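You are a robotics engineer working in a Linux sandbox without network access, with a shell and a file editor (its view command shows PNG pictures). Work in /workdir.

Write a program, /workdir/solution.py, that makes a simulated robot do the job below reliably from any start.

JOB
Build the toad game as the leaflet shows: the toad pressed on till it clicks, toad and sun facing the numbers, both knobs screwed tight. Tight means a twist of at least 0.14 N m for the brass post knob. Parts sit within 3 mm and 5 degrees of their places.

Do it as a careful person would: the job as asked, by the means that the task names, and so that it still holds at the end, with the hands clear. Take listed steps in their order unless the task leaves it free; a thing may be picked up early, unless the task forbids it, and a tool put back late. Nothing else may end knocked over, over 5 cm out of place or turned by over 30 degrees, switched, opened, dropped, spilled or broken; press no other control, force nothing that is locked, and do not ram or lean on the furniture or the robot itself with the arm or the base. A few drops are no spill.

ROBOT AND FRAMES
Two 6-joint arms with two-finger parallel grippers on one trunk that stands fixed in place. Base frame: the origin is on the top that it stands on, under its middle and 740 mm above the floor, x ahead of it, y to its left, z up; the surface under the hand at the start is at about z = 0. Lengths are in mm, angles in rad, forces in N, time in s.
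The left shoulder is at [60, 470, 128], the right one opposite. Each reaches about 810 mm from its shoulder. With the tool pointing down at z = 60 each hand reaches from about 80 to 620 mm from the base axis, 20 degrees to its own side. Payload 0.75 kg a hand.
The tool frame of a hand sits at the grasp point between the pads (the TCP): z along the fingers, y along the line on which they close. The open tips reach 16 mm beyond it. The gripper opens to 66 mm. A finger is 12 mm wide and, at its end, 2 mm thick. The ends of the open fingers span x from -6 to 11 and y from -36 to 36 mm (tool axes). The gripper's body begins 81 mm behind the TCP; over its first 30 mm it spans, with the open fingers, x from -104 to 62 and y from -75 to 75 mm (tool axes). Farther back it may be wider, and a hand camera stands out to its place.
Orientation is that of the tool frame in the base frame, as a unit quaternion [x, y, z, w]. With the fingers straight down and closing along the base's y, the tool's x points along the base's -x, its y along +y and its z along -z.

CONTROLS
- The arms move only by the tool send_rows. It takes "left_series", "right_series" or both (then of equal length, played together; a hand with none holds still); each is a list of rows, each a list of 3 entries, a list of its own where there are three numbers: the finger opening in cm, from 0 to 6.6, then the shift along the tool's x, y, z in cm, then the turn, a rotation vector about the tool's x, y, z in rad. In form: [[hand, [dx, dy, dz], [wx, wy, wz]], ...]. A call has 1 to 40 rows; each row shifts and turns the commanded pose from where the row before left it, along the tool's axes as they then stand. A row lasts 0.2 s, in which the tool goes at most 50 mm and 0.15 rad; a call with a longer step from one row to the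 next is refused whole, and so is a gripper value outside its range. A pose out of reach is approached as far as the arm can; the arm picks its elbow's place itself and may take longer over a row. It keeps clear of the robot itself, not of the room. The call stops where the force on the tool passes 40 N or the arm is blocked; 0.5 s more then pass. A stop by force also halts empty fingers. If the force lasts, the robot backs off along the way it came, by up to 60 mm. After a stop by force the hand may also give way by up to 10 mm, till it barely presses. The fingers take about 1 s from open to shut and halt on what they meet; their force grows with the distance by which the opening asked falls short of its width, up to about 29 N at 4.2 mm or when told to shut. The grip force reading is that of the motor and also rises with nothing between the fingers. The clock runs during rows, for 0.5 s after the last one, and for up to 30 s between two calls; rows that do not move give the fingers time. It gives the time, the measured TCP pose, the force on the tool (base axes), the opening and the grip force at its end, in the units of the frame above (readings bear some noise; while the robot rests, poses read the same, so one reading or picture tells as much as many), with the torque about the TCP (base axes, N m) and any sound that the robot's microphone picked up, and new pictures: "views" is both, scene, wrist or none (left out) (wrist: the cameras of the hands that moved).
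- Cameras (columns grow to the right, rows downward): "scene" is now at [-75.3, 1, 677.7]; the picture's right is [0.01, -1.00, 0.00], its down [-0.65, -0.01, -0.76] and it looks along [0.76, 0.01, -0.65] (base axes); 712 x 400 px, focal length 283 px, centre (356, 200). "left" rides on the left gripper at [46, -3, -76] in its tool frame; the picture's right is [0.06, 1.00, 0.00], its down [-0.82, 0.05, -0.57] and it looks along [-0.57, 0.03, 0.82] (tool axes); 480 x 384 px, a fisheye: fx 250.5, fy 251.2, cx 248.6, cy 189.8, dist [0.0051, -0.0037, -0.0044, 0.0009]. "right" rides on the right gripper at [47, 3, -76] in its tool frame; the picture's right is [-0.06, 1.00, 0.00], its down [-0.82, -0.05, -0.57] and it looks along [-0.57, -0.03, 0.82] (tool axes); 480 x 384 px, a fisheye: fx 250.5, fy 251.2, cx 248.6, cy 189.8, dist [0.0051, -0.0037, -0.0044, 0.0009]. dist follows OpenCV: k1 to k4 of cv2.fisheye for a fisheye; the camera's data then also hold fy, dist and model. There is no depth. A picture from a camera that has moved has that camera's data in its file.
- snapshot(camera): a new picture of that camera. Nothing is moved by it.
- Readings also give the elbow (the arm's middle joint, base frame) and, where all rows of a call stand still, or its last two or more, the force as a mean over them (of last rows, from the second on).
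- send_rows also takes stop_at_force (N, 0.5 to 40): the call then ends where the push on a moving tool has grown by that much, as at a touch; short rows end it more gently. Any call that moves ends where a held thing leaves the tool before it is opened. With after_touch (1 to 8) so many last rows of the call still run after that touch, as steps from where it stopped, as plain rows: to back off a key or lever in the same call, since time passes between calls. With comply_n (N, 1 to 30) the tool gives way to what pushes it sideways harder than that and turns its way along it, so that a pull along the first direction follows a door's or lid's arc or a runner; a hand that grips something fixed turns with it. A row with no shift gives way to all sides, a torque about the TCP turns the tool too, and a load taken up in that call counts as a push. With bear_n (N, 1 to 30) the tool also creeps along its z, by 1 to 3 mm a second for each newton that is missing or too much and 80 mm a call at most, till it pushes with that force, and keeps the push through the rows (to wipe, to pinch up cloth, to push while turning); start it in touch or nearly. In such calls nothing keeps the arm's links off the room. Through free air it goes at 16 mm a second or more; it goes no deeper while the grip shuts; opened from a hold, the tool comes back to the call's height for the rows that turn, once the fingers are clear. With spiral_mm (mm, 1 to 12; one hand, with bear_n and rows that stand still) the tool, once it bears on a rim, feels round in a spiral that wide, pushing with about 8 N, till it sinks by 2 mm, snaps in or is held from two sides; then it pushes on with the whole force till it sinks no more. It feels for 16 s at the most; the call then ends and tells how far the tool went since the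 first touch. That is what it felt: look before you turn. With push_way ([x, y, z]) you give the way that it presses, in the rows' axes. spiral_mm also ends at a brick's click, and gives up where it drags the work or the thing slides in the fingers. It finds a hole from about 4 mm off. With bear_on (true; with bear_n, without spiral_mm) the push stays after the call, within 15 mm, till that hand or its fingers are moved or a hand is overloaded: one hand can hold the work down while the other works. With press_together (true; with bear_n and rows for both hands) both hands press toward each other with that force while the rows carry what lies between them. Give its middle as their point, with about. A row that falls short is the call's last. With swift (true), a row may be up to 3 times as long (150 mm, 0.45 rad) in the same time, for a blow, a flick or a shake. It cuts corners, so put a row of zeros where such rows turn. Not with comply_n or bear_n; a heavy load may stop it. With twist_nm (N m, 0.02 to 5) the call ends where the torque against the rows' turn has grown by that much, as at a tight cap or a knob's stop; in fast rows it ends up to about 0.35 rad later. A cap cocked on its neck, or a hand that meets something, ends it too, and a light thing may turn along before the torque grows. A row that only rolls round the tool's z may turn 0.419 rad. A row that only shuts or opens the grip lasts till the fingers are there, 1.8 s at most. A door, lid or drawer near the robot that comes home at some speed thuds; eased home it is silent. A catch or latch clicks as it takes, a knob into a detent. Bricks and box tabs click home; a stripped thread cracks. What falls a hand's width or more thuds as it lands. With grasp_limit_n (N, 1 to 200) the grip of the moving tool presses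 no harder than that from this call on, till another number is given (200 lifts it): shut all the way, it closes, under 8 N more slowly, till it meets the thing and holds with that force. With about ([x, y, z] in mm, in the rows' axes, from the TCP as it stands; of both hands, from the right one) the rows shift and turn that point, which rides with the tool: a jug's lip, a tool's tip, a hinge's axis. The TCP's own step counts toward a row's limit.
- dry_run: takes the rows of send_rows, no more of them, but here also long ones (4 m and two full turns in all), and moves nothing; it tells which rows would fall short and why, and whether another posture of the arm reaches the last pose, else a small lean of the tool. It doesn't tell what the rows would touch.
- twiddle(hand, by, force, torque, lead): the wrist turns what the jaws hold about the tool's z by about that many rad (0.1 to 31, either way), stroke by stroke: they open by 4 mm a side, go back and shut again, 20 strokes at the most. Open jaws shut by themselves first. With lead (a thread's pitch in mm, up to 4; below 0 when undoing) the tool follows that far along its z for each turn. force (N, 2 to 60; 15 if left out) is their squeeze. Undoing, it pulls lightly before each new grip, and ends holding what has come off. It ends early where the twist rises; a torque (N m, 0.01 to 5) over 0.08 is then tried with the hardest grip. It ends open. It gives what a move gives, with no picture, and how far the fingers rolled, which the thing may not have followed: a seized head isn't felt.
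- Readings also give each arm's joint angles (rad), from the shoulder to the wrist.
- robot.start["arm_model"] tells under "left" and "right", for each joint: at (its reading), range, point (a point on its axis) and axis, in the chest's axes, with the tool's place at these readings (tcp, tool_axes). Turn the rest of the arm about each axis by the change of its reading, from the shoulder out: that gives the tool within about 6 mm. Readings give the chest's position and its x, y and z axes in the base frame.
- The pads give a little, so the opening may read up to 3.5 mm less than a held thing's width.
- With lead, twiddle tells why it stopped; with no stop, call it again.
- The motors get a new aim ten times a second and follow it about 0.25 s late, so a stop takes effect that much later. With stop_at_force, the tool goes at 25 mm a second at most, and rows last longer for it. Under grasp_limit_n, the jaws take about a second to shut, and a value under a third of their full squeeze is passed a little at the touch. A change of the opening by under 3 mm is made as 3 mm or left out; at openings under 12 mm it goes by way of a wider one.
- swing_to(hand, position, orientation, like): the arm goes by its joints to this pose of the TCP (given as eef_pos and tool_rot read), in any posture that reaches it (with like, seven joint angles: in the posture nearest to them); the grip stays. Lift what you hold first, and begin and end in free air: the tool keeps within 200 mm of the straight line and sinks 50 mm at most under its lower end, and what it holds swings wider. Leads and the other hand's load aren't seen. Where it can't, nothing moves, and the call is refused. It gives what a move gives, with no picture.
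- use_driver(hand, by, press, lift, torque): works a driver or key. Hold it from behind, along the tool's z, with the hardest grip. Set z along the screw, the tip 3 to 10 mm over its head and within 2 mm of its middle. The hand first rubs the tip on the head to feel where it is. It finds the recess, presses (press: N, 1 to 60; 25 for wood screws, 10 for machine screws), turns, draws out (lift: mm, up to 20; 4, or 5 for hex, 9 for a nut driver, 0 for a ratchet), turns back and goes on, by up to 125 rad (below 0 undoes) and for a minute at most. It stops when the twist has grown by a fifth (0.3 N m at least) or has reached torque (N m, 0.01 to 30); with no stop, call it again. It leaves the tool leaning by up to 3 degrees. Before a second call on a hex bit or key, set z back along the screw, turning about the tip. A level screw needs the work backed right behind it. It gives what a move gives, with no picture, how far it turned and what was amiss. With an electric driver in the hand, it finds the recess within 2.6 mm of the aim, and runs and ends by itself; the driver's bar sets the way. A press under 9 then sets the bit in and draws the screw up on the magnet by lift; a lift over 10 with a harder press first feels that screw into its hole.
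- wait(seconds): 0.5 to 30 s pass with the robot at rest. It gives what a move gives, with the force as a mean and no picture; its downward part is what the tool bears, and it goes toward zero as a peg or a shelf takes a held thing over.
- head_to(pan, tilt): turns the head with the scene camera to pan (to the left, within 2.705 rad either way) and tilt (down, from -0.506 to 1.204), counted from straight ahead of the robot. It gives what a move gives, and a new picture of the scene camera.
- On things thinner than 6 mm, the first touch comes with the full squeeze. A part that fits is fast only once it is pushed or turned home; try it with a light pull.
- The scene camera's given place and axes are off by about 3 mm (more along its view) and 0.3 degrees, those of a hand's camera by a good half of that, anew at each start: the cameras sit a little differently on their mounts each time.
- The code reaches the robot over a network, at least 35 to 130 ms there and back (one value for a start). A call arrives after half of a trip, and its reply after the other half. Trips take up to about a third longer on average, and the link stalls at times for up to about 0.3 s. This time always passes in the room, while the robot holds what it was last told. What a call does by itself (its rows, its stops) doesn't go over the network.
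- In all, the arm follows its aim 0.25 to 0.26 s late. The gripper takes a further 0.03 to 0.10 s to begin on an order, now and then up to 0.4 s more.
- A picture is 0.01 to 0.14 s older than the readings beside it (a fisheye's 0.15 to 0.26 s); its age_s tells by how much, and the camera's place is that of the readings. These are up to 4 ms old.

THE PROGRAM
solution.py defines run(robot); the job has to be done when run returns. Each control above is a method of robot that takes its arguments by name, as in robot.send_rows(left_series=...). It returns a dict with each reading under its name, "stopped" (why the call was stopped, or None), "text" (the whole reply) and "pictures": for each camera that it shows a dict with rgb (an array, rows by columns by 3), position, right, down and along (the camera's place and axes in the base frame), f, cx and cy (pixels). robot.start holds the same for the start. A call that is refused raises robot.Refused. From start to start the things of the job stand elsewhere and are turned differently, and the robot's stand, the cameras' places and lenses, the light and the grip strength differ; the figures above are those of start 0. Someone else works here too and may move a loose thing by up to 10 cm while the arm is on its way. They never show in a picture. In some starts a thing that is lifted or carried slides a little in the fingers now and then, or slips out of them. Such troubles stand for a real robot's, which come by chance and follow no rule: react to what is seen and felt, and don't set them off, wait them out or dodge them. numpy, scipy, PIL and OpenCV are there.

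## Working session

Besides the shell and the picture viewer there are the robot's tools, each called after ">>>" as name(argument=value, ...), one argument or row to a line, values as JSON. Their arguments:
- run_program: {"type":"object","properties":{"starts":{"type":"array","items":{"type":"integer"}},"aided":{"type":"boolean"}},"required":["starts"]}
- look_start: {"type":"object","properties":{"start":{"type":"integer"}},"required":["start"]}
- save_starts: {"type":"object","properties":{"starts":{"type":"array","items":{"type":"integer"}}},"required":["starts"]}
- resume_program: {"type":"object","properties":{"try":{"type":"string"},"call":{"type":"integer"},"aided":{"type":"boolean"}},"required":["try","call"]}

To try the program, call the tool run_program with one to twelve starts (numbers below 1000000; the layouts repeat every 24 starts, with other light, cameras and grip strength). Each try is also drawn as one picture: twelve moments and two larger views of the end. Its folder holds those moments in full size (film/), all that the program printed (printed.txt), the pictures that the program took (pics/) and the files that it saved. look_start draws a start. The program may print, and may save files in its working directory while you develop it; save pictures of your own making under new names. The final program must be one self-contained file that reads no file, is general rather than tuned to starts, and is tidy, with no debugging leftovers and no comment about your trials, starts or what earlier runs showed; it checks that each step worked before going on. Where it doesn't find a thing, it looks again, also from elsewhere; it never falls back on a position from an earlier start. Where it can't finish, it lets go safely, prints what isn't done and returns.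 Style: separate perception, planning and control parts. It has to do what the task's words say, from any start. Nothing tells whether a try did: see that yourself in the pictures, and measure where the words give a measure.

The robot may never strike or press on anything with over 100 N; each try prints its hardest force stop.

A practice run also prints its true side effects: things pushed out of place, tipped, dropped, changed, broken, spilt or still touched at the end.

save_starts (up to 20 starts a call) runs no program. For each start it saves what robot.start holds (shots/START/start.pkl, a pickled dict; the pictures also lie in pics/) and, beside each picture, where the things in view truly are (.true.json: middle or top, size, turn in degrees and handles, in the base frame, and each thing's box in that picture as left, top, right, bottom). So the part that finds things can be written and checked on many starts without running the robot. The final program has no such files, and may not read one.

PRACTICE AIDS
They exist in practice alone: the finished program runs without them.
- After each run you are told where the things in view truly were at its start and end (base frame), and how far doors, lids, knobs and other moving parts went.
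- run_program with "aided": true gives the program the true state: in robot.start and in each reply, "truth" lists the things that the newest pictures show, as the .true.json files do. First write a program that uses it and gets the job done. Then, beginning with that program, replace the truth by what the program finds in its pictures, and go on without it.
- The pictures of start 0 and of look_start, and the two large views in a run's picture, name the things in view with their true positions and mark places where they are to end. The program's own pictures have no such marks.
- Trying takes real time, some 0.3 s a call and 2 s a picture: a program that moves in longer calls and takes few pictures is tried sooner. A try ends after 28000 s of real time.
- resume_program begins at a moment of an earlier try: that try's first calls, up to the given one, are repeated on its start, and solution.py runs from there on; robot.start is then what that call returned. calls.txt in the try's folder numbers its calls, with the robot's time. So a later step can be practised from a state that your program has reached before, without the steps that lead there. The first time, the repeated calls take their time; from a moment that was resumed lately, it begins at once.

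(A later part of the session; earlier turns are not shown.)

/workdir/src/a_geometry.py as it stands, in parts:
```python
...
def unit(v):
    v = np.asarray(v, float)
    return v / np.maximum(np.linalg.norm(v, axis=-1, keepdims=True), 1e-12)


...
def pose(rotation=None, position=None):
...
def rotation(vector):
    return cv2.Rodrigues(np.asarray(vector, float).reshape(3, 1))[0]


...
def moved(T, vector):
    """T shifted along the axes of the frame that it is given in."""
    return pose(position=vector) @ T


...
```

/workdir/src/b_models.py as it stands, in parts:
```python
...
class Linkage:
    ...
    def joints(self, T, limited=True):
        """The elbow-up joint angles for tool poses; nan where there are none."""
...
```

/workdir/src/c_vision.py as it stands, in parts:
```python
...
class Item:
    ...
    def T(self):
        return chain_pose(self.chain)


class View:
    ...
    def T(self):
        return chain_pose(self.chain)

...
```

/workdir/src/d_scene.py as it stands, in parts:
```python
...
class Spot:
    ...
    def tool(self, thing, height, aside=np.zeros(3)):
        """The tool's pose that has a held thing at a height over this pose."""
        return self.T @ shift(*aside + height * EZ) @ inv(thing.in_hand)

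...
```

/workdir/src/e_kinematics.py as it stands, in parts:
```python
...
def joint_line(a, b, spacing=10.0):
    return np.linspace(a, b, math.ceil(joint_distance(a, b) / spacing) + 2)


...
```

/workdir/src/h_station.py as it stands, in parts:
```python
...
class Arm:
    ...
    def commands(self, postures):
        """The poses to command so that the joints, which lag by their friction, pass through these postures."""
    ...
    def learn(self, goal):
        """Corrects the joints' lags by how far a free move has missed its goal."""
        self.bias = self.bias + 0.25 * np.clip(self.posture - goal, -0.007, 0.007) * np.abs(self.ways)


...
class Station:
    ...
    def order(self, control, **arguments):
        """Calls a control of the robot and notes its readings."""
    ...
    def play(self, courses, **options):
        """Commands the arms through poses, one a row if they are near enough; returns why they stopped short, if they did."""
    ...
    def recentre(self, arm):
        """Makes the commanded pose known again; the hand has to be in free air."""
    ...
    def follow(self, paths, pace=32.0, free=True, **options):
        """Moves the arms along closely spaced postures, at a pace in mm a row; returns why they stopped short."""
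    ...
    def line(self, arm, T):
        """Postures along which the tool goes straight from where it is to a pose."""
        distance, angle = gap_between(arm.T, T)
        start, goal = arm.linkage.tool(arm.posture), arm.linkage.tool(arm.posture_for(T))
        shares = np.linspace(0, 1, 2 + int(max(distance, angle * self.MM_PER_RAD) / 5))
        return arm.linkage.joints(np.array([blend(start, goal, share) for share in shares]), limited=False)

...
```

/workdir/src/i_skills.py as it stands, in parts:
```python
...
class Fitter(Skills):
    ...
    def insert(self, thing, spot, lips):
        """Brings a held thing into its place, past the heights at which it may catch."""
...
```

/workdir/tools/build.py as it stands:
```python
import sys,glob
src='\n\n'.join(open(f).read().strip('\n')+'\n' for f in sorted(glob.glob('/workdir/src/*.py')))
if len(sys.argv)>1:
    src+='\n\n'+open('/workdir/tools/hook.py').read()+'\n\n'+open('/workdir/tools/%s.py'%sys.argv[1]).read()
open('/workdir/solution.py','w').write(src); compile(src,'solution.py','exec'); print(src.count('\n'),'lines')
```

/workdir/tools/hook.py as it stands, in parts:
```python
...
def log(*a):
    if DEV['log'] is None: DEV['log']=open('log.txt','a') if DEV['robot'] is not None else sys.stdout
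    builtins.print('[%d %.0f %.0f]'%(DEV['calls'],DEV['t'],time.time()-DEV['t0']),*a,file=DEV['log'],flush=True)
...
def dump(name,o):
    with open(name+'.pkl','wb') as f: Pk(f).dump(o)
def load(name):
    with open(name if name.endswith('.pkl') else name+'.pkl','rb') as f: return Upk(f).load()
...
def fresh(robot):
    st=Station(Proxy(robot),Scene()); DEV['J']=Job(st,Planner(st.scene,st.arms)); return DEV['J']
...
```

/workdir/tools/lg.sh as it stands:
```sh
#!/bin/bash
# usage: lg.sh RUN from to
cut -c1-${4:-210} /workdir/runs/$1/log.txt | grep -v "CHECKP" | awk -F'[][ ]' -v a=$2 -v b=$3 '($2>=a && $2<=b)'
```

>>> resume_program(
  try="044_start122",
  call=136,
  aided=true,
)

```text
start 122: the program ran to its end; ended at 304 s after 8 calls; force stops 0; side effects: sapo divider is still touched; sapo divider does not stay where it was left; picture: runs/047_start122/film.png
truly, at the start (base frame, mm): toad game cabinet middle [575.0, -43.0, 59.0], turned -158.0 degrees; cream sun board middle [398.0, 255.0, 58.0], turned 90.0 degrees; red side board middle [444.0, 255.0, 32.0], turned 90.0 degrees; red side board middle [490.0, 255.0, 32.0], turned 90.0 degrees; pale divider middle [536.0, 255.0, 28.0], turned 90.0 degrees; pale divider middle [582.0, 255.0, 28.0], turned 90.0 degrees; green deck middle [472.0, -341.0, 40.0], turned 90.0 degrees; yellow paddle wheel middle [531.0, -499.0, 11.0], turned 0.0 degrees; chrome bridge middle [635.0, 195.0, 23.0], turned 90.0 degrees; chrome bridge middle [634.0, 328.0, 23.0], turned -157.0 degrees; brass toad middle [621.0, -259.0, 34.0], turned 90.0 degrees; brass post knob middle [652.0, -502.0, 9.0], turned -54.0 degrees; brass post knob middle [612.0, -354.0, 14.0], turned 178.0 degrees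; toad game leaflet middle [226.0, -128.0, 133.0], turned 80.0 degrees; grey parts tray middle [522.0, -341.0, 12.0], turned 90.0 degrees
truly, at the end (base frame, mm): toad game cabinet middle [467.0, -44.0, 59.0], turned 90.0 degrees; cream sun board middle [402.0, 261.0, 58.0], turned 91.0 degrees; red side board middle [448.0, 261.0, 32.0], turned 91.0 degrees; red side board middle [494.0, 262.0, 32.0], turned 91.0 degrees; pale divider middle [467.0, -7.0, 76.0], turned 180.0 degrees; pale divider middle [586.0, 263.0, 28.0], turned 91.0 degrees; green deck middle [472.0, -341.0, 40.0], turned 90.0 degrees; yellow paddle wheel middle [531.0, -499.0, 11.0], turned 0.0 degrees; chrome bridge middle [639.0, 204.0, 23.0], turned 91.0 degrees; chrome bridge middle [636.0, 337.0, 23.0], turned -156.0 degrees; brass toad middle [621.0, -259.0, 34.0], turned 90.0 degrees; brass post knob middle [652.0, -502.0, 9.0], turned -54.0 degrees; brass post knob middle [612.0, -354.0, 14.0], turned 178.0 degrees; toad game leaflet middle [226.0, -128.0, 133.0], turned 80.0 degrees; grey parts tray middle [522.0, -341.0, 12.0], turned 90.0 degrees; grey parts tray middle [525.0, 266.0, 10.0], turned 91.0 degrees
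7, 1.894]}
down every row is in reach
-y every row is in reach
+x every row is in reach
+y every row is in reach
t: 300.8
left_eef_pos: [463.3, 1.6, 86.2]
left_tool_rot: [0.975, 0.004, 0.222, 0.006]
left_force: [-1.1, 0.5, 1.6]
left_ft_torque: [0.11, 0.02, 0.08]
left_grip_width: 4.8
left_grip_force: 33.1
left_joint angles: [0.974, 0.85, 0.0, 0.771, -0.379, 1.271, -2.094]
left_elbow: [209.0, 251.1, 281.0]
right_eef_pos: [497.9, -85.7, 144.7]
right_tool_rot: [0.628, 0.66, 0.171, -0.374]
right_force: [-3.2, -0.9, -0.1]
right_ft_torque: [0.0, -0.03, -0.04]
right_grip_width: 65.9
right_grip_force: 0.0
right_joint angles: [0.461, 0.773, 0.0, 0.88, 0.853, 1.457, 1.894]
right_elbow: [285.9, -358.0, 300.8]
left joints allow a turn about the tool's z of: [0.873, -5.061]
chest position: [0.0, 0.3, 127.9]
chest axes: [[1.0, 0.0, 0.0], [0.0, 1.0, 0.0], [0.0, 0.0, 1.0]]
head pan, tilt: [-0.002, 0.93]
every row is in reach
t: 302.4
left_eef_pos: [463.3, 1.7, 85.7]
left_tool_rot: [0.975, 0.004, 0.221, 0.005]
left_force: [-0.4, 0.4, 1.3]
left_ft_torque: [0.11, 0.02, 0.06]
left_grip_width: 4.8
left_grip_force: 32.6
left_joint angles: [0.974, 0.85, 0.0, 0.771, -0.377, 1.271, -2.094]
left_elbow: [209.0, 251.1, 281.0]
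right_eef_pos: [509.5, -119.1, 160.9]
right_tool_rot: [0.631, 0.657, 0.16, -0.381]
right_force: [2.7, 0.6, -3.3]
right_ft_torque: [0.09, -0.04, -0.09]
right_grip_width: 65.9
right_grip_force: 0.1
right_joint angles: [0.396, 0.773, 0.0, 0.827, 0.853, 1.562, 1.908]
right_elbow: [293.1, -372.9, 301.0]
right joints allow a turn about the tool's z of: [1.047, -4.887]
chest position: [0.0, 0.3, 127.9]
chest axes: [[1.0, 0.0, 0.0], [0.0, 1.0, 0.0], [0.0, 0.0, 1.0]]
head pan, tilt: [-0.002, 0.93]
t: 303.6
left_eef_pos: [463.4, 1.7, 85.6]
left_tool_rot: [0.975, 0.004, 0.221, 0.005]
left_force: [-0.8, -1.1, 2.7]
left_ft_torque: [0.12, 0.09, 0.03]
left_grip_width: 4.8
left_grip_force: 33.2
left_joint angles: [0.974, 0.85, 0.0, 0.771, -0.377, 1.271, -2.094]
left_elbow: [209.0, 251.1, 281.0]
right_eef_pos: [509.6, -119.5, 161.7]
right_tool_rot: [0.631, 0.657, 0.16, -0.381]
right_force: [3.2, 2.0, -2.9]
right_ft_torque: [0.11, -0.05, -0.11]
right_grip_width: 65.9
right_grip_force: 0.0
right_joint angles: [0.396, 0.771, 0.0, 0.827, 0.853, 1.562, 1.908]
right_elbow: [292.0, -373.1, 300.9]
left joints allow a turn about the tool's z of: [0.873, -5.061]
chest position: [0.0, 0.3, 127.9]
chest axes: [[1.0, 0.0, 0.0], [0.0, 1.0, 0.0], [0.0, 0.0, 1.0]]
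head pan, tilt: [-0.002, 0.93]
```

```bash
cd /workdir; cat > tools/x_near.py <<'E'
@guarded
def run(robot):
    J=fresh(robot); st=J.station; L,R=st.arms; px=st.robot
    def go(arm,q):
        if arm.adrift: st.recentre(arm)
        st.follow({arm:joint_line(arm.posture,q)})
    def plain(arm,T,tag,n=1):
        q=arm.linkage.joints(T,limited=False); q0=arm.linkage.joints(arm.commanded,limited=False); t=DEV['t']
        if n: st.play({arm:arm.linkage.tool(np.linspace(q0,q,n+1)[1:])})
        else:
            st.order("swing_to", hand=arm.side, position=T[:3, 3].tolist(), like=np.insert(q, 2, 0).tolist(),orientation=Rotation.from_matrix(T[:3, :3]).as_quat().tolist()); arm.commanded=T
        r=np.delete(np.array(px.last[arm.side+'_joint angles']),2); e=arm.reading[:3,3]-T[:3,3]
        log(tag,n,'%.1f cmd %.3f'%(DEV['t']-t,q[2]),'j',np.round(1e3*(r-q)),'xyz',np.round(e,1),'F',arm.force)
    q=np.array([-0.1,0.3,1.0,-0.46,1.26,-2.06]); go(L,np.array([0.9,0.2,0.96,0,1.8,0.9])); go(L,np.array([-0.1,0.2,0.96,0,1.8,0.9])); go(L,q)
    for q in ([-0.1,0.72,0.85,-0.46,1.3,-2.06],[-0.1,0.3,1.55,-0.46,1.0,-2.06]):
      for n in (0,1,4):
        q=np.array(q); go(L,q+(0,-0.1,0.1,0,0,0)); go(L,q); T=L.commanded
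        out=unit(np.r_[T[:2,3]-L.linkage.shoulder[:2],0])
        for k in range(7): T=moved(T,1.2*out); plain(L,T,'out',n)
        for k in range(2): plain(L,T,'still',1)
    print('done')
E
python3 tools/build.py x_near
```

```text
2913 lines
```

>>> run_program(
  starts=[122],
  aided=true,
)

```text
start 122: the program ran to its end; ended at 84 s after 70 calls; force stops 0; side effects: none; picture: runs/048_start122/film.png
truly, at the start (base frame, mm): toad game cabinet middle [575.0, -43.0, 59.0], turned -158.0 degrees; cream sun board middle [398.0, 255.0, 58.0], turned 90.0 degrees; red side board middle [444.0, 255.0, 32.0], turned 90.0 degrees; red side board middle [490.0, 255.0, 32.0], turned 90.0 degrees; pale divider middle [536.0, 255.0, 28.0], turned 90.0 degrees; pale divider middle [582.0, 255.0, 28.0], turned 90.0 degrees; green deck middle [472.0, -341.0, 40.0], turned 90.0 degrees; yellow paddle wheel middle [531.0, -499.0, 11.0], turned 0.0 degrees; chrome bridge middle [635.0, 195.0, 23.0], turned 90.0 degrees; chrome bridge middle [634.0, 328.0, 23.0], turned -157.0 degrees; brass toad middle [621.0, -259.0, 34.0], turned 90.0 degrees; brass post knob middle [652.0, -502.0, 9.0], turned -54.0 degrees; brass post knob middle [612.0, -354.0, 14.0], turned 178.0 degrees; toad game leaflet middle [226.0, -128.0, 133.0], turned 80.0 degrees; grey parts tray middle [522.0, -341.0, 12.0], turned 90.0 degrees
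truly, at the end (base frame, mm): toad game cabinet middle [575.0, -43.0, 59.0], turned -158.0 degrees; cream sun board middle [398.0, 255.0, 58.0], turned 90.0 degrees; red side board middle [444.0, 255.0, 32.0], turned 90.0 degrees; red side board middle [490.0, 255.0, 32.0], turned 90.0 degrees; pale divider middle [536.0, 255.0, 28.0], turned 90.0 degrees; pale divider middle [582.0, 255.0, 28.0], turned 90.0 degrees; green deck middle [472.0, -341.0, 40.0], turned 90.0 degrees; yellow paddle wheel middle [531.0, -499.0, 11.0], turned 0.0 degrees; chrome bridge middle [635.0, 195.0, 23.0], turned 90.0 degrees; chrome bridge middle [634.0, 328.0, 23.0], turned -157.0 degrees; brass toad middle [621.0, -259.0, 34.0], turned 90.0 degrees; brass post knob middle [652.0, -502.0, 9.0], turned -54.0 degrees; brass post knob middle [612.0, -354.0, 14.0], turned 178.0 degrees; toad game leaflet middle [226.0, -128.0, 133.0], turned 80.0 degrees; grey parts tray middle [520.0, 255.0, 10.0], turned 90.0 degrees; grey parts tray middle [522.0, -341.0, 12.0], turned 90.0 degrees
done
```

```bash
cd /workdir; cut -c1-200 runs/048_start122/log.txt | cut -d']' -f2-
```

```text
 out 0 0.8 cmd 0.823 j [-3. 11. 10.  4.  3.  1.] xyz [ -2.6   1.  -10.1] F [-11.9  -1.   -2.1]
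 out 0 0.8 cmd 0.811 j [-2. 11.  8.  3.  3.  1.] xyz [-2.3  0.3 -9.6] F [-11.1   0.   -2. ]
 out 0 0.8 cmd 0.799 j [-2. 13.  7.  3.  4.  2.] xyz [ -2.1   0.2 -10.4] F [-12.4  -0.6  -2.5]
 out 0 0.8 cmd 0.786 j [-2. 10. 13.  2.  0.  3.] xyz [ -2.5   0.1 -10.7] F [-11.   -0.7  -2.2]
 out 0 0.8 cmd 0.773 j [-1. 11. 11.  1.  2.  1.] xyz [-2.2  0.1 -9.7] F [-11.   -0.4  -2.5]
 out 0 0.8 cmd 0.760 j [-1. 10. 13.  0.  1.  2.] xyz [ -2.1  -0.4 -10.3] F [-11.5  -2.1  -3. ]
 out 0 0.8 cmd 0.746 j [-1. 10. 13. -0.  0.  4.] xyz [ -2.2  -0.3 -10.6] F [-12.1  -0.3  -2.1]
 still 1 0.8 cmd 0.746 j [-1. 10. 13. -0.  0.  4.] xyz [ -2.1  -0.3 -10.6] F [-11.1  -0.8  -2.2]
 still 1 0.8 cmd 0.746 j [-1. 10. 13. -0.  0.  4.] xyz [ -2.   -0.3 -10.5] F [-11.2  -1.1  -2.3]
 out 1 0.9 cmd 0.822 j [ 1.  8. 14.  6. -2. -4.] xyz [-1.9 -1.7 -9.3] F [-10.7  -0.7  -2.3]
 out 1 0.8 cmd 0.810 j [ 1.  9. 16.  4.  0. -1.] xyz [-2.7 -1.4 -9.7] F [-11.9  -1.1  -2. ]
 out 1 0.8 cmd 0.798 j [ 1.  7. 17.  3. -2.  2.] xyz [ -2.5  -1.6 -10.1] F [-12.6  -1.2  -2.6]
 out 1 0.8 cmd 0.785 j [ 2.  7. 20.  2. -3.  5.] xyz [ -2.4  -1.9 -10.8] F [-11.8  -1.9  -1.7]
 out 1 0.7 cmd 0.772 j [ 2.  9. 15.  1. -1.  3.] xyz [ -1.9  -2.  -10. ] F [-11.1  -1.5  -2. ]
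 out 1 0.8 cmd 0.759 j [ 2. 10. 12.  1. -1.  2.] xyz [ -1.7  -1.6 -10.1] F [-12.2  -0.4  -2.1]
 out 1 0.9 cmd 0.746 j [ 3.  6. 18. -0. -2.  5.] xyz [ -2.5  -1.8 -10. ] F [-11.7  -1.6  -2.1]
 still 1 0.8 cmd 0.746 j [ 3.  8. 15.  2. -1.  4.] xyz [ -2.2  -1.8 -10.1] F [-10.9  -1.1  -2.1]
 still 1 0.8 cmd 0.746 j [ 3.  8. 15.  2. -1.  4.] xyz [ -2.2  -1.8 -10. ] F [-11.4  -1.4  -2.7]
 out 4 1.3 cmd 0.820 j [ -3.  -3.  33.   4. -10.  -2.] xyz [ -4.3   0.5 -10.2] F [-9.6 -0.5 -1.8]
 out 4 1.4 cmd 0.808 j [-2.  6. 19.  4. -5.  1.] xyz [ -2.7   0.7 -10.3] F [-11.4  -0.5  -3. ]
 out 4 1.4 cmd 0.796 j [-2.  3. 24.  3. -8. -1.] xyz [-3.3  0.5 -9.6] F [-11.4  -0.5  -2.6]
 out 4 1.4 cmd 0.783 j [ -2.   2.  30.   2. -10.   2.] xyz [ -3.7   0.4 -10.1] F [-12.7  -1.6  -2.3]
 out 4 1.4 cmd 0.770 j [-2.  5. 24.  1. -9.  1.] xyz [ -2.7   0.3 -10.6] F [-11.2  -1.5  -3. ]
 out 4 1.4 cmd 0.757 j [ -1.   0.  32.   1. -11.   4.] xyz [ -3.4   0.1 -10.7] F [-12.4  -0.6  -2.9]
 out 4 1.4 cmd 0.743 j [-1.  4. 20.  2. -4. -0.] xyz [-2.9 -0.2 -9.1] F [-11.1  -2.2  -2.4]
 still 1 0.8 cmd 0.743 j [-1.  4. 20.  2. -4. -0.] xyz [-2.8 -0.1 -9. ] F [-11.   -1.6  -2.4]
 still 1 0.8 cmd 0.743 j [-1.  4. 20.  2. -4. -0.] xyz [-2.8 -0.1 -9. ] F [-10.5  -1.5  -2.6]
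 out 0 0.8 cmd 1.527 j [-5.  7. 14.  3.  3. -1.] xyz [-5.2  0.7 -9. ] F [-5.3 -0.4 -0.7]
 out 0 0.8 cmd 1.521 j [-2.  5. 17.  2.  1.  0.] xyz [-5.   0.2 -8.8] F [-7.  -0.3 -0.4]
 out 0 0.8 cmd 1.515 j [-2.  6. 14.  2. -0. -0.] xyz [-3.8 -0.  -8. ] F [-6.6 -1.  -1.2]
 out 0 0.8 cmd 1.509 j [-2.  7. 15.  1. -2. -1.] xyz [-3.7 -0.2 -8.2] F [-6.6 -0.2 -1.6]
 out 0 0.8 cmd 1.503 j [-1.  7. 15.  0. -4.  1.] xyz [-3.6 -0.2 -8.9] F [-6.9 -0.2 -1.1]
 out 0 0.8 cmd 1.497 j [-1.  6. 14. -0. -2.  0.] xyz [-3.7 -0.4 -8.5] F [-6.3  0.2 -0.3]
 out 0 0.8 cmd 1.491 j [-0.  8. 15.  1. -2.  1.] xyz [-3.7 -0.4 -9.1] F [-7.2 -0.5 -1.8]
 still 1 0.8 cmd 1.491 j [-0.  8. 15.  1. -2.  1.] xyz [-3.6 -0.4 -9.1] F [-5.9 -1.  -1.6]
 still 1 0.8 cmd 1.491 j [-0.  8. 15.  1. -2.  1.] xyz [-3.5 -0.4 -9. ] F [-6.4 -1.1 -2.1]
 out 1 0.7 cmd 1.526 j [ 2.  7. 15. -1.  1.  4.] xyz [-4.2 -0.7 -8.3] F [-7.  -0.3 -0.8]
 out 1 0.8 cmd 1.520 j [ 3.  6. 14. -2.  1.  5.] xyz [-4.2 -0.8 -7.6] F [-7.1 -1.3 -2.1]
 out 1 0.8 cmd 1.514 j [ 3.  5. 17. -3.  1.  7.] xyz [-4.1 -1.1 -7.7] F [-6.8 -0.8 -1.5]
 out 1 0.8 cmd 1.508 j [ 3.  8. 14. -3. -0.  5.] xyz [-3.6 -1.4 -8.3] F [-6.3 -0.7 -1.7]
 out 1 0.8 cmd 1.502 j [ 2. 11. 11. -4.  0.  3.] xyz [-2.6 -1.1 -8.8] F [-6.6 -0.7 -0.9]
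 out 1 0.8 cmd 1.496 j [ 2.  9. 15. -5. -1.  5.] xyz [-3.7 -1.  -9.5] F [-7.5 -0.5 -2.4]
 out 1 0.8 cmd 1.490 j [ 1.  7. 20. -5. -3.  4.] xyz [-4.3 -0.8 -9.3] F [-7.2 -1.5 -1.9]
 still 1 0.8 cmd 1.490 j [ 1.  7. 18. -5. -3.  4.] xyz [-4.2 -0.7 -9.2] F [-7.  -0.4 -0.4]
 still 1 0.8 cmd 1.490 j [ 1.  7. 18. -5. -3.  4.] xyz [-4.1 -0.7 -9.2] F [-5.9 -0.8 -1.7]
 out 4 1.4 cmd 1.526 j [-3.  7. 19. -1. -9. -3.] xyz [-3.6  0.4 -9.5] F [-6.5 -0.5 -1.4]
 out 4 1.3 cmd 1.520 j [-2.  8. 18. -1. -7.  1.] xyz [-3.2 -0.1 -9.6] F [-6.4 -0.4 -0.7]
 out 4 1.4 cmd 1.515 j [-2.  6. 17. -2. -7.  0.] xyz [-3.6 -0.2 -8.7] F [-6.9 -0.2 -0.5]
 out 4 1.4 cmd 1.509 j [-2.  6. 16. -3. -7. -0.] xyz [-3.1 -0.3 -7.8] F [-6.   0.2 -1.6]
 out 4 1.4 cmd 1.503 j [-1.  3. 19. -3. -7.  1.] xyz [-3.8 -0.6 -7.9] F [-7.  -0.2 -1. ]
 out 4 1.4 cmd 1.497 j [-1.  2. 23. -4. -9.  1.] xyz [-4.1 -0.7 -8. ] F [-5.7  0.1 -1.8]
 out 4 1.4 cmd 1.491 j [-0.  7. 15. -3. -4.  1.] xyz [-3.2 -0.6 -7.8] F [-6.7  0.3 -1.9]
 still 1 0.8 cmd 1.491 j [-0.  7. 15. -3. -4.  1.] xyz [-3.1 -0.6 -7.7] F [-6.9 -0.9 -1.7]
 still 1 0.8 cmd 1.491 j [-0.  7. 13. -3. -4.  1.] xyz [-3.  -0.6 -7.6] F [-6.2 -0.9 -1.4]
```

```bash
cd /workdir; cat > tools/x_near.py <<'E'
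@guarded
def run(robot):
    J=fresh(robot); st=J.station; L,R=st.arms; px=st.robot; rng=np.random.default_rng(1); rec=[]
    def go(arm,q):
        if arm.adrift: st.recentre(arm)
        st.follow({arm:joint_line(arm.posture,np.array(q))})
    def swing(arm,T):
        q=arm.linkage.joints(T,limited=False)
        st.order("swing_to", hand=arm.side, position=T[:3, 3].tolist(), like=np.insert(q, 2, 0).tolist(),orientation=Rotation.from_matrix(T[:3, :3]).as_quat().tolist()); arm.commanded=T
    for arm in (L,R):
      go(arm,[0.9,0.2,0.96,0,1.8,0.9]); go(arm,[-0.1,0.2,0.96,0,1.8,0.9]); go(arm,[-0.1,0.3,1.0,-0.46,1.26,-2.06])
      for q in ([-0.1,0.70,0.8,-0.46,1.3,-2.06],[-0.1,0.2,1.55,-0.3,1.0,-2.06]):
        for mode in ('rows','swing'):
            go(arm,q); T0=arm.T; ms=[]; t0=DEV['t']
            for k in range(24):
                T=moved(T0,rng.normal(size=3)*(1.2,1.2,2.5))@pose(rotation(rng.normal(size=3)*0.004))
                path=st.line(arm,T); before=arm.read
                if mode=='rows': st.follow({arm:path},16.)
                else: swing(arm,arm.commands(path[-1:])[-1]); arm.learn(path[-1])
                ms.append(arm.T[:3,3]-T[:3,3])
                rec.append(dict(side=arm.side,mode=mode,q0=q,before=before,goal=path[-1]-arm.offsets,cmd=arm.linkage.joints(arm.commanded,limited=False),read=arm.read,j=np.delete(np.array(px.last[arm.side+'_joint angles']),2),ways=arm.ways))
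            ms=np.array(ms); log(arm.side,q[2],mode,'rms',np.sqrt((ms**2).mean(0)),'mean',ms.mean(0),'max',np.abs(ms).max(0),'bias',np.round(1e3*arm.bias),'t %.0f'%(DEV['t']-t0))
    pickle.dump(rec,open('rec.pkl','wb')); print('done')
E
python3 tools/build.py x_near
```

```text
2915 lines
```

>>> run_program(
  starts=[122,129],
  aided=true,
)

```text
start 122: the program ran to its end; ended at 202 s after 208 calls; force stops 0; side effects: none; picture: runs/049_start122/film.png
truly, at the start (base frame, mm): toad game cabinet middle [575.0, -43.0, 59.0], turned -158.0 degrees; cream sun board middle [398.0, 255.0, 58.0], turned 90.0 degrees; red side board middle [444.0, 255.0, 32.0], turned 90.0 degrees; red side board middle [490.0, 255.0, 32.0], turned 90.0 degrees; pale divider middle [536.0, 255.0, 28.0], turned 90.0 degrees; pale divider middle [582.0, 255.0, 28.0], turned 90.0 degrees; green deck middle [472.0, -341.0, 40.0], turned 90.0 degrees; yellow paddle wheel middle [531.0, -499.0, 11.0], turned 0.0 degrees; chrome bridge middle [635.0, 195.0, 23.0], turned 90.0 degrees; chrome bridge middle [634.0, 328.0, 23.0], turned -157.0 degrees; brass toad middle [621.0, -259.0, 34.0], turned 90.0 degrees; brass post knob middle [652.0, -502.0, 9.0], turned -54.0 degrees; brass post knob middle [612.0, -354.0, 14.0], turned 178.0 degrees; toad game leaflet middle [226.0, -128.0, 133.0], turned 80.0 degrees; grey parts tray middle [522.0, -341.0, 12.0], turned 90.0 degrees
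truly, at the end (base frame, mm): toad game cabinet middle [575.0, -43.0, 59.0], turned -158.0 degrees; cream sun board middle [398.0, 255.0, 58.0], turned 90.0 degrees; red side board middle [444.0, 255.0, 32.0], turned 90.0 degrees; red side board middle [490.0, 255.0, 32.0], turned 90.0 degrees; pale divider middle [536.0, 255.0, 28.0], turned 90.0 degrees; pale divider middle [582.0, 255.0, 28.0], turned 90.0 degrees; green deck middle [472.0, -341.0, 40.0], turned 90.0 degrees; yellow paddle wheel middle [531.0, -499.0, 11.0], turned 0.0 degrees; chrome bridge middle [635.0, 195.0, 23.0], turned 90.0 degrees; chrome bridge middle [634.0, 328.0, 23.0], turned -157.0 degrees; brass toad middle [621.0, -259.0, 34.0], turned 90.0 degrees; brass post knob middle [652.0, -502.0, 9.0], turned -54.0 degrees; brass post knob middle [612.0, -354.0, 14.0], turned 178.0 degrees; grey parts tray middle [522.0, -341.0, 12.0], turned 90.0 degrees; grey parts tray middle [520.0, 255.0, 10.0], turned 90.0 degrees
done

start 129: the program ran to its end; ended at 195 s after 208 calls; force stops 0; side effects: none; picture: runs/049_start129/film.png
truly, at the start (base frame, mm): toad game cabinet middle [480.0, 74.0, 59.0], turned -178.0 degrees; cream sun board middle [405.0, 382.0, 58.0], turned 86.0 degrees; red side board middle [451.0, 378.0, 32.0], turned 86.0 degrees; red side board middle [497.0, 375.0, 32.0], turned 86.0 degrees; pale divider middle [543.0, 371.0, 28.0], turned 86.0 degrees; pale divider middle [589.0, 368.0, 28.0], turned 86.0 degrees; green deck middle [494.0, -232.0, 40.0], turned 87.0 degrees; yellow paddle wheel middle [639.0, -240.0, 16.0], turned 87.0 degrees; chrome bridge middle [637.0, 304.0, 23.0], turned 86.0 degrees; chrome bridge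 middle [643.0, 450.0, 23.0], turned -124.0 degrees; brass toad middle [647.0, -158.0, 34.0], turned 87.0 degrees; brass post knob middle [638.0, -400.0, 9.0], turned -13.0 degrees; brass post knob middle [466.0, -403.0, 9.0], turned -165.0 degrees; toad game leaflet middle [194.0, -55.0, 133.0], turned 96.0 degrees; grey parts tray middle [544.0, -235.0, 12.0], turned 87.0 degrees; grey parts tray middle [527.0, 372.0, 10.0], turned 86.0 degrees
truly, at the end (base frame, mm): toad game cabinet middle [480.0, 74.0, 59.0], turned -178.0 degrees; cream sun board middle [405.0, 382.0, 58.0], turned 86.0 degrees; red side board middle [451.0, 378.0, 32.0], turned 86.0 degrees; red side board middle [497.0, 375.0, 32.0], turned 86.0 degrees; pale divider middle [543.0, 371.0, 28.0], turned 86.0 degrees; pale divider middle [589.0, 368.0, 28.0], turned 86.0 degrees; green deck middle [494.0, -232.0, 40.0], turned 87.0 degrees; yellow paddle wheel middle [639.0, -240.0, 16.0], turned 87.0 degrees; chrome bridge middle [637.0, 304.0, 23.0], turned 86.0 degrees; chrome bridge middle [643.0, 450.0, 23.0], turned -124.0 degrees; brass toad middle [647.0, -158.0, 34.0], turned 87.0 degrees; brass post knob middle [638.0, -400.0, 9.0], turned -13.0 degrees; brass post knob middle [466.0, -403.0, 9.0], turned -165.0 degrees; grey parts tray middle [527.0, 372.0, 10.0], turned 86.0 degrees; grey parts tray middle [544.0, -235.0, 12.0], turned 87.0 degrees
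done
```

```bash
cd /workdir; cat runs/049_start*/log.txt | cut -c1-200 | cut -d']' -f2-
```

```text
 left 0.8 rows rms [0.58 0.72 2.05] mean [-0.07  0.08 -0.16] max [1.11 2.16 5.12] bias [-2. -0.  5.  2. -0. -3.] t 21
 left 0.8 swing rms [0.64 0.54 1.25] mean [ 0.07 -0.11 -0.  ] max [1.73 1.   4.  ] bias [-0.  1.  2.  1.  1. -0.] t 20
 left 1.55 rows rms [0.88 0.87 1.36] mean [-0.24 -0.01 -0.2 ] max [2.05 1.85 2.66] bias [-2. -3.  7.  2. -3. -3.] t 20
 left 1.55 swing rms [0.77 0.62 0.58] mean [0.04 0.03 0.16] max [1.67 2.29 1.54] bias [ 1. -1.  3. -1.  0.  2.] t 20
 right 0.8 rows rms [0.79 0.66 1.45] mean [-0.03  0.13 -0.43] max [1.46 1.29 2.64] bias [ 0. -1.  3. -0.  1. -0.] t 21
 right 0.8 swing rms [0.39 0.67 1.6 ] mean [ 0.09  0.04 -0.04] max [0.83 1.32 3.82] bias [ 0. -3.  7. -1. -4.  2.] t 20
 right 1.55 rows rms [0.67 0.74 0.79] mean [ 0.02 -0.04  0.  ] max [1.57 1.67 2.  ] bias [ 1. -2.  4. -1. -1.  2.] t 20
 right 1.55 swing rms [0.52 0.48 0.72] mean [-0.01 -0.   -0.08] max [1.19 1.18 1.52] bias [ 0. -2.  5. -2. -2. -0.] t 20
 left 0.8 rows rms [0.64 0.75 1.54] mean [-0.15  0.   -0.02] max [1.29 1.82 3.93] bias [-1. -4.  5.  2. -3. -0.] t 20
 left 0.8 swing rms [0.31 0.66 1.5 ] mean [ 0.02 -0.   -0.4 ] max [0.64 1.5  2.57] bias [ 1. -1.  4.  1. -3.  0.] t 19
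 left 1.55 rows rms [0.85 0.67 1.04] mean [-0.17  0.03 -0.14] max [2.19 1.9  2.44] bias [ 0. -2.  4. -1. -2. -1.] t 20
 left 1.55 swing rms [0.52 0.66 0.93] mean [-0.02  0.22  0.16] max [1.19 2.29 2.09] bias [ 0. -2.  4.  1. -1.  1.] t 19
 right 0.8 rows rms [0.48 0.61 1.4 ] mean [0.2  0.04 0.18] max [1.28 1.18 3.56] bias [-1. -1.  4. -1. -3.  1.] t 21
 right 0.8 swing rms [0.45 0.47 1.17] mean [-0.08  0.05 -0.27] max [1.04 0.88 2.48] bias [-0.  0.  1.  0.  1. -0.] t 20
 right 1.55 rows rms [0.79 0.56 1.16] mean [0.25 0.02 0.01] max [1.72 1.43 2.4 ] bias [-1.  1. -0.  1.  2. -2.] t 19
 right 1.55 swing rms [0.4  0.49 0.91] mean [-0.05 -0.04  0.01] max [0.82 1.23 1.74] bias [-0. -2.  3. -1.  0.  0.] t 19
```

```bash
cd /workdir; cat > /tmp/a.py <<'E'
import pickle,numpy as np
np.set_printoptions(suppress=True,precision=1,linewidth=200)
for s in (122,129):
    rec=pickle.load(open(f'/workdir/runs/049_start{s}/rec.pkl','rb'))
    for b in range(0,len(rec),24):
        R=rec[b:b+24]
        if R[0]['mode']!='swing': continue
        lag=1e3*np.array([r['j']-r['cmd'] for r in R]); w=np.array([r['ways'] for r in R]); mv=1e3*np.array([r['read']-r['before'] for r in R])
        up=[lag[(w[:,j]>0),j] for j in range(6)]; dn=[lag[(w[:,j]<0),j] for j in range(6)]
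        print(s,R[0]['side'],R[0]['q0'][2],'mid',np.array([(u.mean()+d.mean())/2 for u,d in zip(up,dn)]),'fric',np.array([(d.mean()-u.mean())/2 for u,d in zip(up,dn)]),'sd up',np.array([u.std() for u in up]),'dn',np.array([u.std() for u in dn]))
rec=pickle.load(open(f'/workdir/runs/049_start122/rec.pkl','rb'))
for j in (0,1):
  print('joint',j)
  for r in rec[24:48]: print('%6.1f want %6.1f moved %6.1f lag %6.1f'%(1e3*(r['read'][j]-r['q0'][j]),1e3*(r['goal'][j]-r['before'][j]),1e3*(r['read'][j]-r['before'][j]),1e3*(r['read'][j]-r['cmd'][j])))
E
python3 /tmp/a.py
```

```text
122 left 0.8 mid [-0.8 24.4  7.7  3.6  0.6 -0.9] fric [ 2.5 15.7  7.2  2.6  1.7  3.7] sd up [1.3 2.1 5.  1.4 5.3 2.9] dn [1.  3.1 5.  3.  4.1 2.6]
122 left 1.55 mid [-0.3 18.2  7.9  0.6  0.1 -0.6] fric [ 2.5 12.4  7.7  2.6  1.9  3.3] sd up [1.7 1.7 3.1 3.  2.7 3.9] dn [1.4 2.2 2.4 3.4 2.5 2.9]
122 right 0.8 mid [ 1.  23.7  9.   0.3 -0.1  1.1] fric [ 3.4 16.5  5.9  3.1  2.2  3. ] sd up [1.1 4.1 5.3 2.6 6.2 1.8] dn [1.1 3.1 7.2 2.2 3.4 2.6]
122 right 1.55 mid [ 0.9 17.7  8.8 -1.3 -0.4 -0.1] fric [ 3.2 12.8  7.3  3.   2.9  3.1] sd up [1.  1.5 3.3 2.4 3.2 3.9] dn [1.6 2.1 2.6 2.  3.  2.5]
129 left 0.8 mid [ 0.3 22.1 11.3  2.3 -2.1 -0.4] fric [ 3.1 16.4  5.3  2.1  1.7  2.1] sd up [1.3 2.8 4.8 2.6 4.3 4.4] dn [1.2 1.8 4.5 2.7 3.8 1.8]
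129 left 1.55 mid [ 1.  17.9  8.8  0.2  0.2  1.5] fric [ 3.2 12.8  6.8  2.9  2.4  2.4] sd up [1.5 1.8 1.6 3.1 3.2 3.5] dn [1.6 1.7 2.2 3.2 2.6 3.1]
129 right 0.8 mid [-0.1 24.   7.9  2.  -0.   0.2] fric [ 2.5 17.2  8.   2.6  3.4  2.5] sd up [0.9 2.6 3.  3.1 2.8 3.5] dn [1.3 2.3 4.9 1.7 3.2 2.2]
129 right 1.55 mid [-0.1 18.2  7.1  0.1  1.6 -0.4] fric [ 2.7 12.4  7.2  2.7  3.   2.6] sd up [1.2 1.8 2.8 3.7 3.6 5.3] dn [1.3 1.6 3.4 2.8 2.8 3.8]
joint 0
   3.5 want    1.7 moved    3.5 lag   -3.2
   0.5 want   -3.2 moved   -2.9 lag    0.9
   0.5 want   -0.2 moved   -0.0 lag    0.9
   4.4 want    1.5 moved    3.8 lag   -2.1
   2.1 want   -4.2 moved   -2.3 lag    3.2
  -0.6 want   -4.6 moved   -2.7 lag    3.7
   1.1 want    3.5 moved    1.8 lag   -4.7
   0.6 want   -1.9 moved   -0.5 lag    3.2
   5.4 want    5.5 moved    4.8 lag   -3.8
   4.4 want   -2.5 moved   -1.0 lag    3.5
   1.5 want   -4.1 moved   -2.9 lag    3.6
   0.5 want   -0.6 moved   -1.1 lag    2.2
   0.1 want   -0.4 moved   -0.4 lag    2.6
  -2.9 want   -1.7 moved   -2.9 lag    1.3
  -0.2 want    4.1 moved    2.7 lag   -4.4
  -0.2 want   -0.5 moved   -0.0 lag    2.4
   1.0 want    1.3 moved    1.3 lag   -3.3
   0.0 want   -2.9 moved   -1.0 lag    3.9
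   0.1 want    0.3 moved    0.1 lag   -3.0
  -1.7 want   -1.0 moved   -1.8 lag    1.6
   5.9 want    5.6 moved    7.6 lag   -1.0
   0.2 want   -5.2 moved   -5.7 lag    2.2
   1.7 want    1.4 moved    1.4 lag   -2.6
  -2.2 want   -2.3 moved   -3.9 lag    1.0
joint 1
  -0.3 want    4.0 moved    5.7 lag    8.5
  -1.3 want   -4.1 moved   -1.0 lag   39.5
 -11.5 want  -15.8 moved  -10.1 lag   42.6
 -11.5 want    0.5 moved   -0.1 lag    8.7
 -10.4 want    1.8 moved    1.1 lag    8.5
 -20.2 want  -12.3 moved   -9.8 lag   40.5
   3.4 want   26.2 moved   23.6 lag    7.1
 -17.1 want  -14.3 moved  -20.5 lag   32.0
  -9.0 want    7.3 moved    8.1 lag    8.3
   4.2 want   18.6 moved   13.1 lag    2.2
   0.2 want   -6.8 moved   -4.0 lag   38.3
  -8.1 want   -5.4 moved   -8.3 lag   33.2
  -7.3 want   -0.5 moved    0.8 lag   36.7
  -5.4 want   -1.0 moved    1.9 lag   38.7
  -9.4 want   -6.1 moved   -4.0 lag   38.6
  -2.6 want    9.5 moved    6.8 lag    5.2
 -10.5 want  -12.5 moved   -7.8 lag   40.9
 -16.0 want   -3.9 moved   -5.6 lag   35.7
  -2.9 want   11.9 moved   13.1 lag    9.2
   1.2 want    5.0 moved    4.1 lag    7.4
  -0.1 want   -9.9 moved   -1.3 lag   45.7
  -5.5 want    1.3 moved   -5.4 lag    3.1
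  -1.9 want    4.4 moved    3.6 lag    7.4
  -2.7 want   -5.2 moved   -0.8 lag   41.5
```

```bash
cd /workdir; tools/lg.sh 044_start122 891 925 170; echo ...; grep -n "tighten\|stroke" runs/044_start122/log.txt | cut -c1-100 | tail -32; tail -3 runs/044_start122/log.txt; cat runs/044_start122/printed.txt; grep -n "marks" src/a_geometry.py
```

```text
[891 1320 1729] watch x 0.9..0.9 y 0.5..1.4 z 0.3..0.6 | x 0.6..0.6 y 0.6..1.0 z 0.2..0.4 [0.93 0.88]
[891 1320 1730] sight side board True [0.93 0.88] (469.3 82.1 66.3 | 0.7 0.0 179.8) x 0.6..0.6 y 0.6..1.0 z 0.2..0.4
[891 1320 1730]   true cabinet [467.0, -44.0, 59.0] 90.0 0 [0.0, 117.0] believed (469.8 -39.1 -0.0 | 0.0 0.0 90.0) [470. -39.  58.]
[891 1320 1730]   true side board [466.0, 78.0, 93.0] 180.0 0 [66.0, 120.0] believed (469.9 82.9 66.0 | 0.0 -0.0 180.0) [470.  83.  93.]
[891 1320 1730]   true side board [493.0, 262.0, 32.0] 91.0 0 [5.0, 59.0] believed (495.4 267.5 5.0 | -0.0 0.0 91.4) [495. 268.  32.]
[891 1320 1730] ===== build_in side board
[892 1320 1733] table [('cabinet', 0.92), ('deck tray', 0.95), ('leaflet', 0.69), ('board tray', 0.95)]
[892 1320 1733] ROUTE side board left hand over 10.4 pad[76  0 27] lean30 w6 (482.8 8.8 177.5 | -33.2 -10.0 109.6) pad[ 0  0 41] lean15 w6
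[897 1336 1743] sight side board True [0.96 0.97] (496.6 266.8 5.0 | 0.0 -0.0 90.9) 
[898 1338 1744] settle miss left 3.5 [2.1 2.7 0.8] [0.6 0.3 2.2] q [0.02 0.42 1.67 0.58 1.11 1.33] dq [-4.  2. -9. -8.  4. -1.] bias [-2.  2. -2. -1.  9.  2.]
[900 1339 1746] sight side board True [0.95 0.96] (496.4 266.6 5.0 | 0.0 -0.0 90.4) 
[903 1342 1748] settle miss left 1.5 [ 0.9  1.  -0.7] [ 7.2  0.8 -2.6] q [0.05 0.45 1.7  0.61 1.05 1.31] dq [-0.  1. -1. -4. -4.  3.] bias [-3.  4. -6. -5. 11.  5.]
[904 1343 1750] fingers 0 [4.8]
[907 1346 1754] sight side board True [0.9 1. ] (496.3 268.3 27.9 | -0.3 -2.0 90.3) 
[907 1346 1754] ROUTE side board left hand over 8.9 pad[75  0 25] lean32 w5 (482.8 8.8 177.5 | -33.2 -10.0 109.6) pad[ 0  0 41] lean15 w6
[909 1352 1768] PRINT Trouble: the left arm finds no free path.
[915 1362 1781] table [('cabinet', 0.94), ('deck tray', 0.95), ('leaflet', 0.69), ('board tray', 0.95)]
[915 1362 1781] ROUTE side board left hand over 8.9 pad[76  0 25] lean31 w5 (482.8 8.8 177.5 | -33.2 -10.0 109.6) pad[ 0  0 41] lean15 w6
[920 1369 1790] sight side board True [0.87 0.85] (479.9 6.4 178.1 | -32.0 -8.5 108.0) 
[923 1372 1795] sight side board True [0.86 0.9 ] (480.6 6.2 178.1 | -32.4 -8.0 107.7) 
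...
473:[1108 1626 2245] stroke False 6.6 False
477:[1119 1641 2273] stroke False 6.2 False
481:[1129 1655 2296] stroke False 5.5 False
485:[1137 1668 2317] stroke False 4.8 False
489:[1146 1681 2336] stroke False 3.8 False
493:[1155 1694 2358] stroke False 3.2 False
497:[1164 1710 2390] stroke False 2.4 False
502:[1175 1724 2415] tighten True 0.24
503:[1177 1726 2418] stroke True 1.6 False
508:[1187 1736 2434] tighten True 0.28
509:[1189 1738 2437] stroke True 1.2 True
544:[1270 1858 2611] stroke False 6.8 False
549:[1281 1872 2635] stroke False 5.9 False
553:[1290 1885 2660] stroke False 5.1 False
557:[1298 1898 2682] stroke False 4.5 False
561:[1308 1912 2703] stroke False 3.7 False
565:[1317 1929 2731] stroke False 2.7 False
569:[1326 1945 2764] stroke False 2.0 False
574:[1335 1959 2792] tighten True 0.25
575:[1337 1961 2795] stroke True 0.9 False
580:[1352 1974 2818] tighten True 0.42
581:[1354 1976 2822] stroke True 0.5 True
[1357 1980 2825] ===== clear_hands ()
[1357 1980 2825] CHECKPOINT
[1358 1984 2828] PRINT open {} calls 1358 t 1984 real 2828
[148] Trouble: the divider sits askew in the hand.
[461] Trouble: the toad is not where it was.
[909] Trouble: the left arm finds no free path.
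[1358] open {} calls 1358 t 1984 real 2828
217:    def __init__(self, solids, spacing=2.0, holes=(), symmetries=(), marks=None):
224:        self.marks = np.array(marks or list(itertools.product(*zip(self.low[:2], self.high[:2]), [0])), float)
```

```bash
cd /workdir; cat tools/sim.py; cat tools/all.sh
```

```text
# kinematic stand-in for the robot: tests planning and control flow without vision
exec(open('/workdir/tools/mv.py').read())
class Kin:
    class Refused(Exception): pass
    def __init__(s,n):
        s.start=pickle.load(open(f'/workdir/shots/{n}/start.pkl','rb')); s.sides=('left','right'); s.t=0; s.n=0; s.pics=0
        s.L={h:Linkage(np.add(s.start['chest position'],s.start['arm_model'][h]['point'][1])) for h in s.sides}
        s.cmd={h:tool_of(s.start,h) for h in s.sides}; s.q={h:s.L[h].joints(s.cmd[h],False) for h in s.sides}; s.w={h:66.0 for h in s.sides}; s.width={h:23.8 for h in s.sides}; s.twist=0; s.turns=0
    def go(s,h):
        q=s.L[h].joints(s.cmd[h],False); a=Arm.__new__(Arm); a.linkage=s.L[h]; a.bias=0; sag,fr=a.lags(q); q=q+sag; s.q[h]=np.clip(s.q[h],q-fr,q+fr)
        if np.any(s.q[h]<JOINT_LOW-0.12) or np.any(s.q[h]>JOINT_HIGH+0.12): s.bad.add('%s %s'%(h,np.round(s.q[h],1)))
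    bad=set()
    def reply(s,text='',stopped=None):
        r=dict(text=text,stopped=stopped,t=s.t); s.n+=1
        for h in s.sides:
            T=s.L[h].tool(s.q[h]); r.update({h+'_eef_pos':T[:3,3],h+'_tool_rot':Rotation.from_matrix(T[:3,:3]).as_quat(),h+'_grip_width':s.w[h],h+'_force':[0,0,0],h+'_ft_torque':-s.twist*T[:3,2]})
        return r
    def wait(s,seconds): s.t+=seconds; return s.reply()
    def head_to(s,**k): return s.reply()
    def swing_to(s,hand,position,orientation,like): s.cmd[hand]=pose(Rotation.from_quat(orientation).as_matrix(),position); s.go(hand); s.t+=1; return s.reply()
    def send_rows(s,left_series=None,right_series=None,**k):
        for h,rows in zip(s.sides,(left_series,right_series)):
            for w,d,r in rows or ():
                assert norm(d)<=5 and norm(r)<=(0.15 if norm(d)+norm(r[:2])>0 else 0.419) and 0<=w<=6.6,(w,d,r)
                s.cmd[h]=s.cmd[h]@step_pose(np.r_[np.multiply(d,10),r]); s.go(h); s.w[h]=10*w if w else s.width[h]
        s.t+=0.5+0.2*len(left_series or right_series); stop=None
        if 'twist_nm' in k:
            s.turns+=1
            if s.turns%10 in (9,0): stop='twist'; s.twist=0.3
        return s.reply('heard: snap' if 'bear_n' in k else '',stop)
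def world(n):
    R=Kin(n); st=Station(R,Scene()); J=Job(st,Planner(st.scene,st.arms)); DEV['J']=J; R.bad=set()
    J.scene.things=[Thing(k,T) for k,T,tilt in layout(n)]
    for t in J.scene.things:
        if t.kind not in FURNITURE+('leaflet',):
            o=[u for u in J.scene.all('board tray','deck tray') if np.all(np.abs(apply(inv(u.T),t.middle)[:2])<(127,147))]
            if o: t.pass_to(o[0],SETTLED)
    J.parts=J.scene.all(*[s.kind for s in STEPS]); J.site=J.planner.work_site()
    for s in STEPS: J.open_places[s.kind]=J.open_places[s.kind][:len(J.scene.all(s.kind))]
    return J,R
def _look(s,arm=None):
    s.robot.pics+=1; s.robot.t+=1; arm=arm or s.arms[0]
    return View(arm.picture,arm.chain+[arm.mount],[t.as_now() for t in s.scene.things],arm.blind(),arm.free)
Station.look=_look; Scene.refine=lambda *a,**k:[]; Scene.evidence=staticmethod(lambda *a:(0.9,0.9)); Scene.locate=lambda *a,**k:(0.9,0.9); Scene.find_near=lambda *a:True
wrap_method(Fitter,'take',before=lambda s,th,hold:s.station.robot.width.update({hold.arm.side:hold.grasp.width}))
wrap_method(Fastener,'stroke',lambda r,s,arm,k,spot,gently:k.put(spot.T@shift(z=1)))
wrap_method(Fitter,'check_seat',before=lambda s,th,spot:th.put(spot.T))
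RNG=np.random.default_rng(int(os.environ.get('SEED',0)))
def _jolt(r,s,th,hold):
    g=th.carrier.link; g.set(g.T@step_pose(RNG.normal(size=6)*np.r_[1.2,0.2,1.5,0.5*DEG,(3 if th.kind in SMALL else 1.5)*DEG,0.5*DEG]))
wrap_method(Fitter,'take',_jolt)
OUT=[]
def note(x): OUT.append(x); V and builtins.print('   ',x,flush=True)
V=False; G['print']=lambda *a:note('!!'+' '.join(map(str,a)))
wrap_method(Planner,'next_pull',lambda r,s,goal:note('pull%d/c%.0f'%(len(r[0]),s.crowding(r[0]).max())))
wrap_method(Fitter,'take',before=lambda s,th,hold:note('%s:%s%s'%(th.kind[:4],hold.arm.side[0].upper(),'h' if th.held else '')+(' '+G2(hold.grasp)+P(th.T) if V else '')))
wrap_method(Fitter,'observe',lambda r,s,*a,**k:len(r)<1+k.get('count',2) and note('views%d'%len(r)))
wrap_method(Fastener,'screw',lambda r,s,k,spot:0)
wrap_method(Planner,'roll_room',lambda r,s,arm,*a:min(r[0]+r[1],9)<4 and note('room%.1f'%(r[0]+r[1])))
Job.ATTEMPTS=2
def whole(n,only=None):
    J,R=world(n); OUT.clear(); t0=time.time()
    try:
        J.persist(J.set_cabinet)
        for step in STEPS if only is None else ():
            J.take_step(step)
        J.clear_hands()
    except Trouble as e: note('STOP')
    builtins.print(n,np.round(J.site[:2,3]),' '.join(OUT),'| calls',R.n+R.pics,'pics',R.pics,'t %.0f cpu %.0f'%(R.t,time.time()-t0),list(R.bad)[:3] or '',flush=True)
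    return J
if __name__=='__main__':
    V='v' in sys.argv
    for n in [int(a) for a in sys.argv[1:] if a.isdigit()]: whole(n,'drag' if 'drag' in sys.argv else None)
(python3 tools/sim.py $(seq 0 2 23) > /tmp/s1.txt 2>&1 &  python3 tools/sim.py $(seq 1 2 23) > /tmp/s2.txt 2>&1; wait); cat /tmp/s1.txt /tmp/s2.txt | sort -n | sed -E 's/(room[0-9.]+ )(room[0-9.]+ )+/\1../g; s/pull[0-9]+\/c[0-9]+ //g; s/Trouble: there is no way to bring the/NOWAY/g; s/ to its place//g'
```

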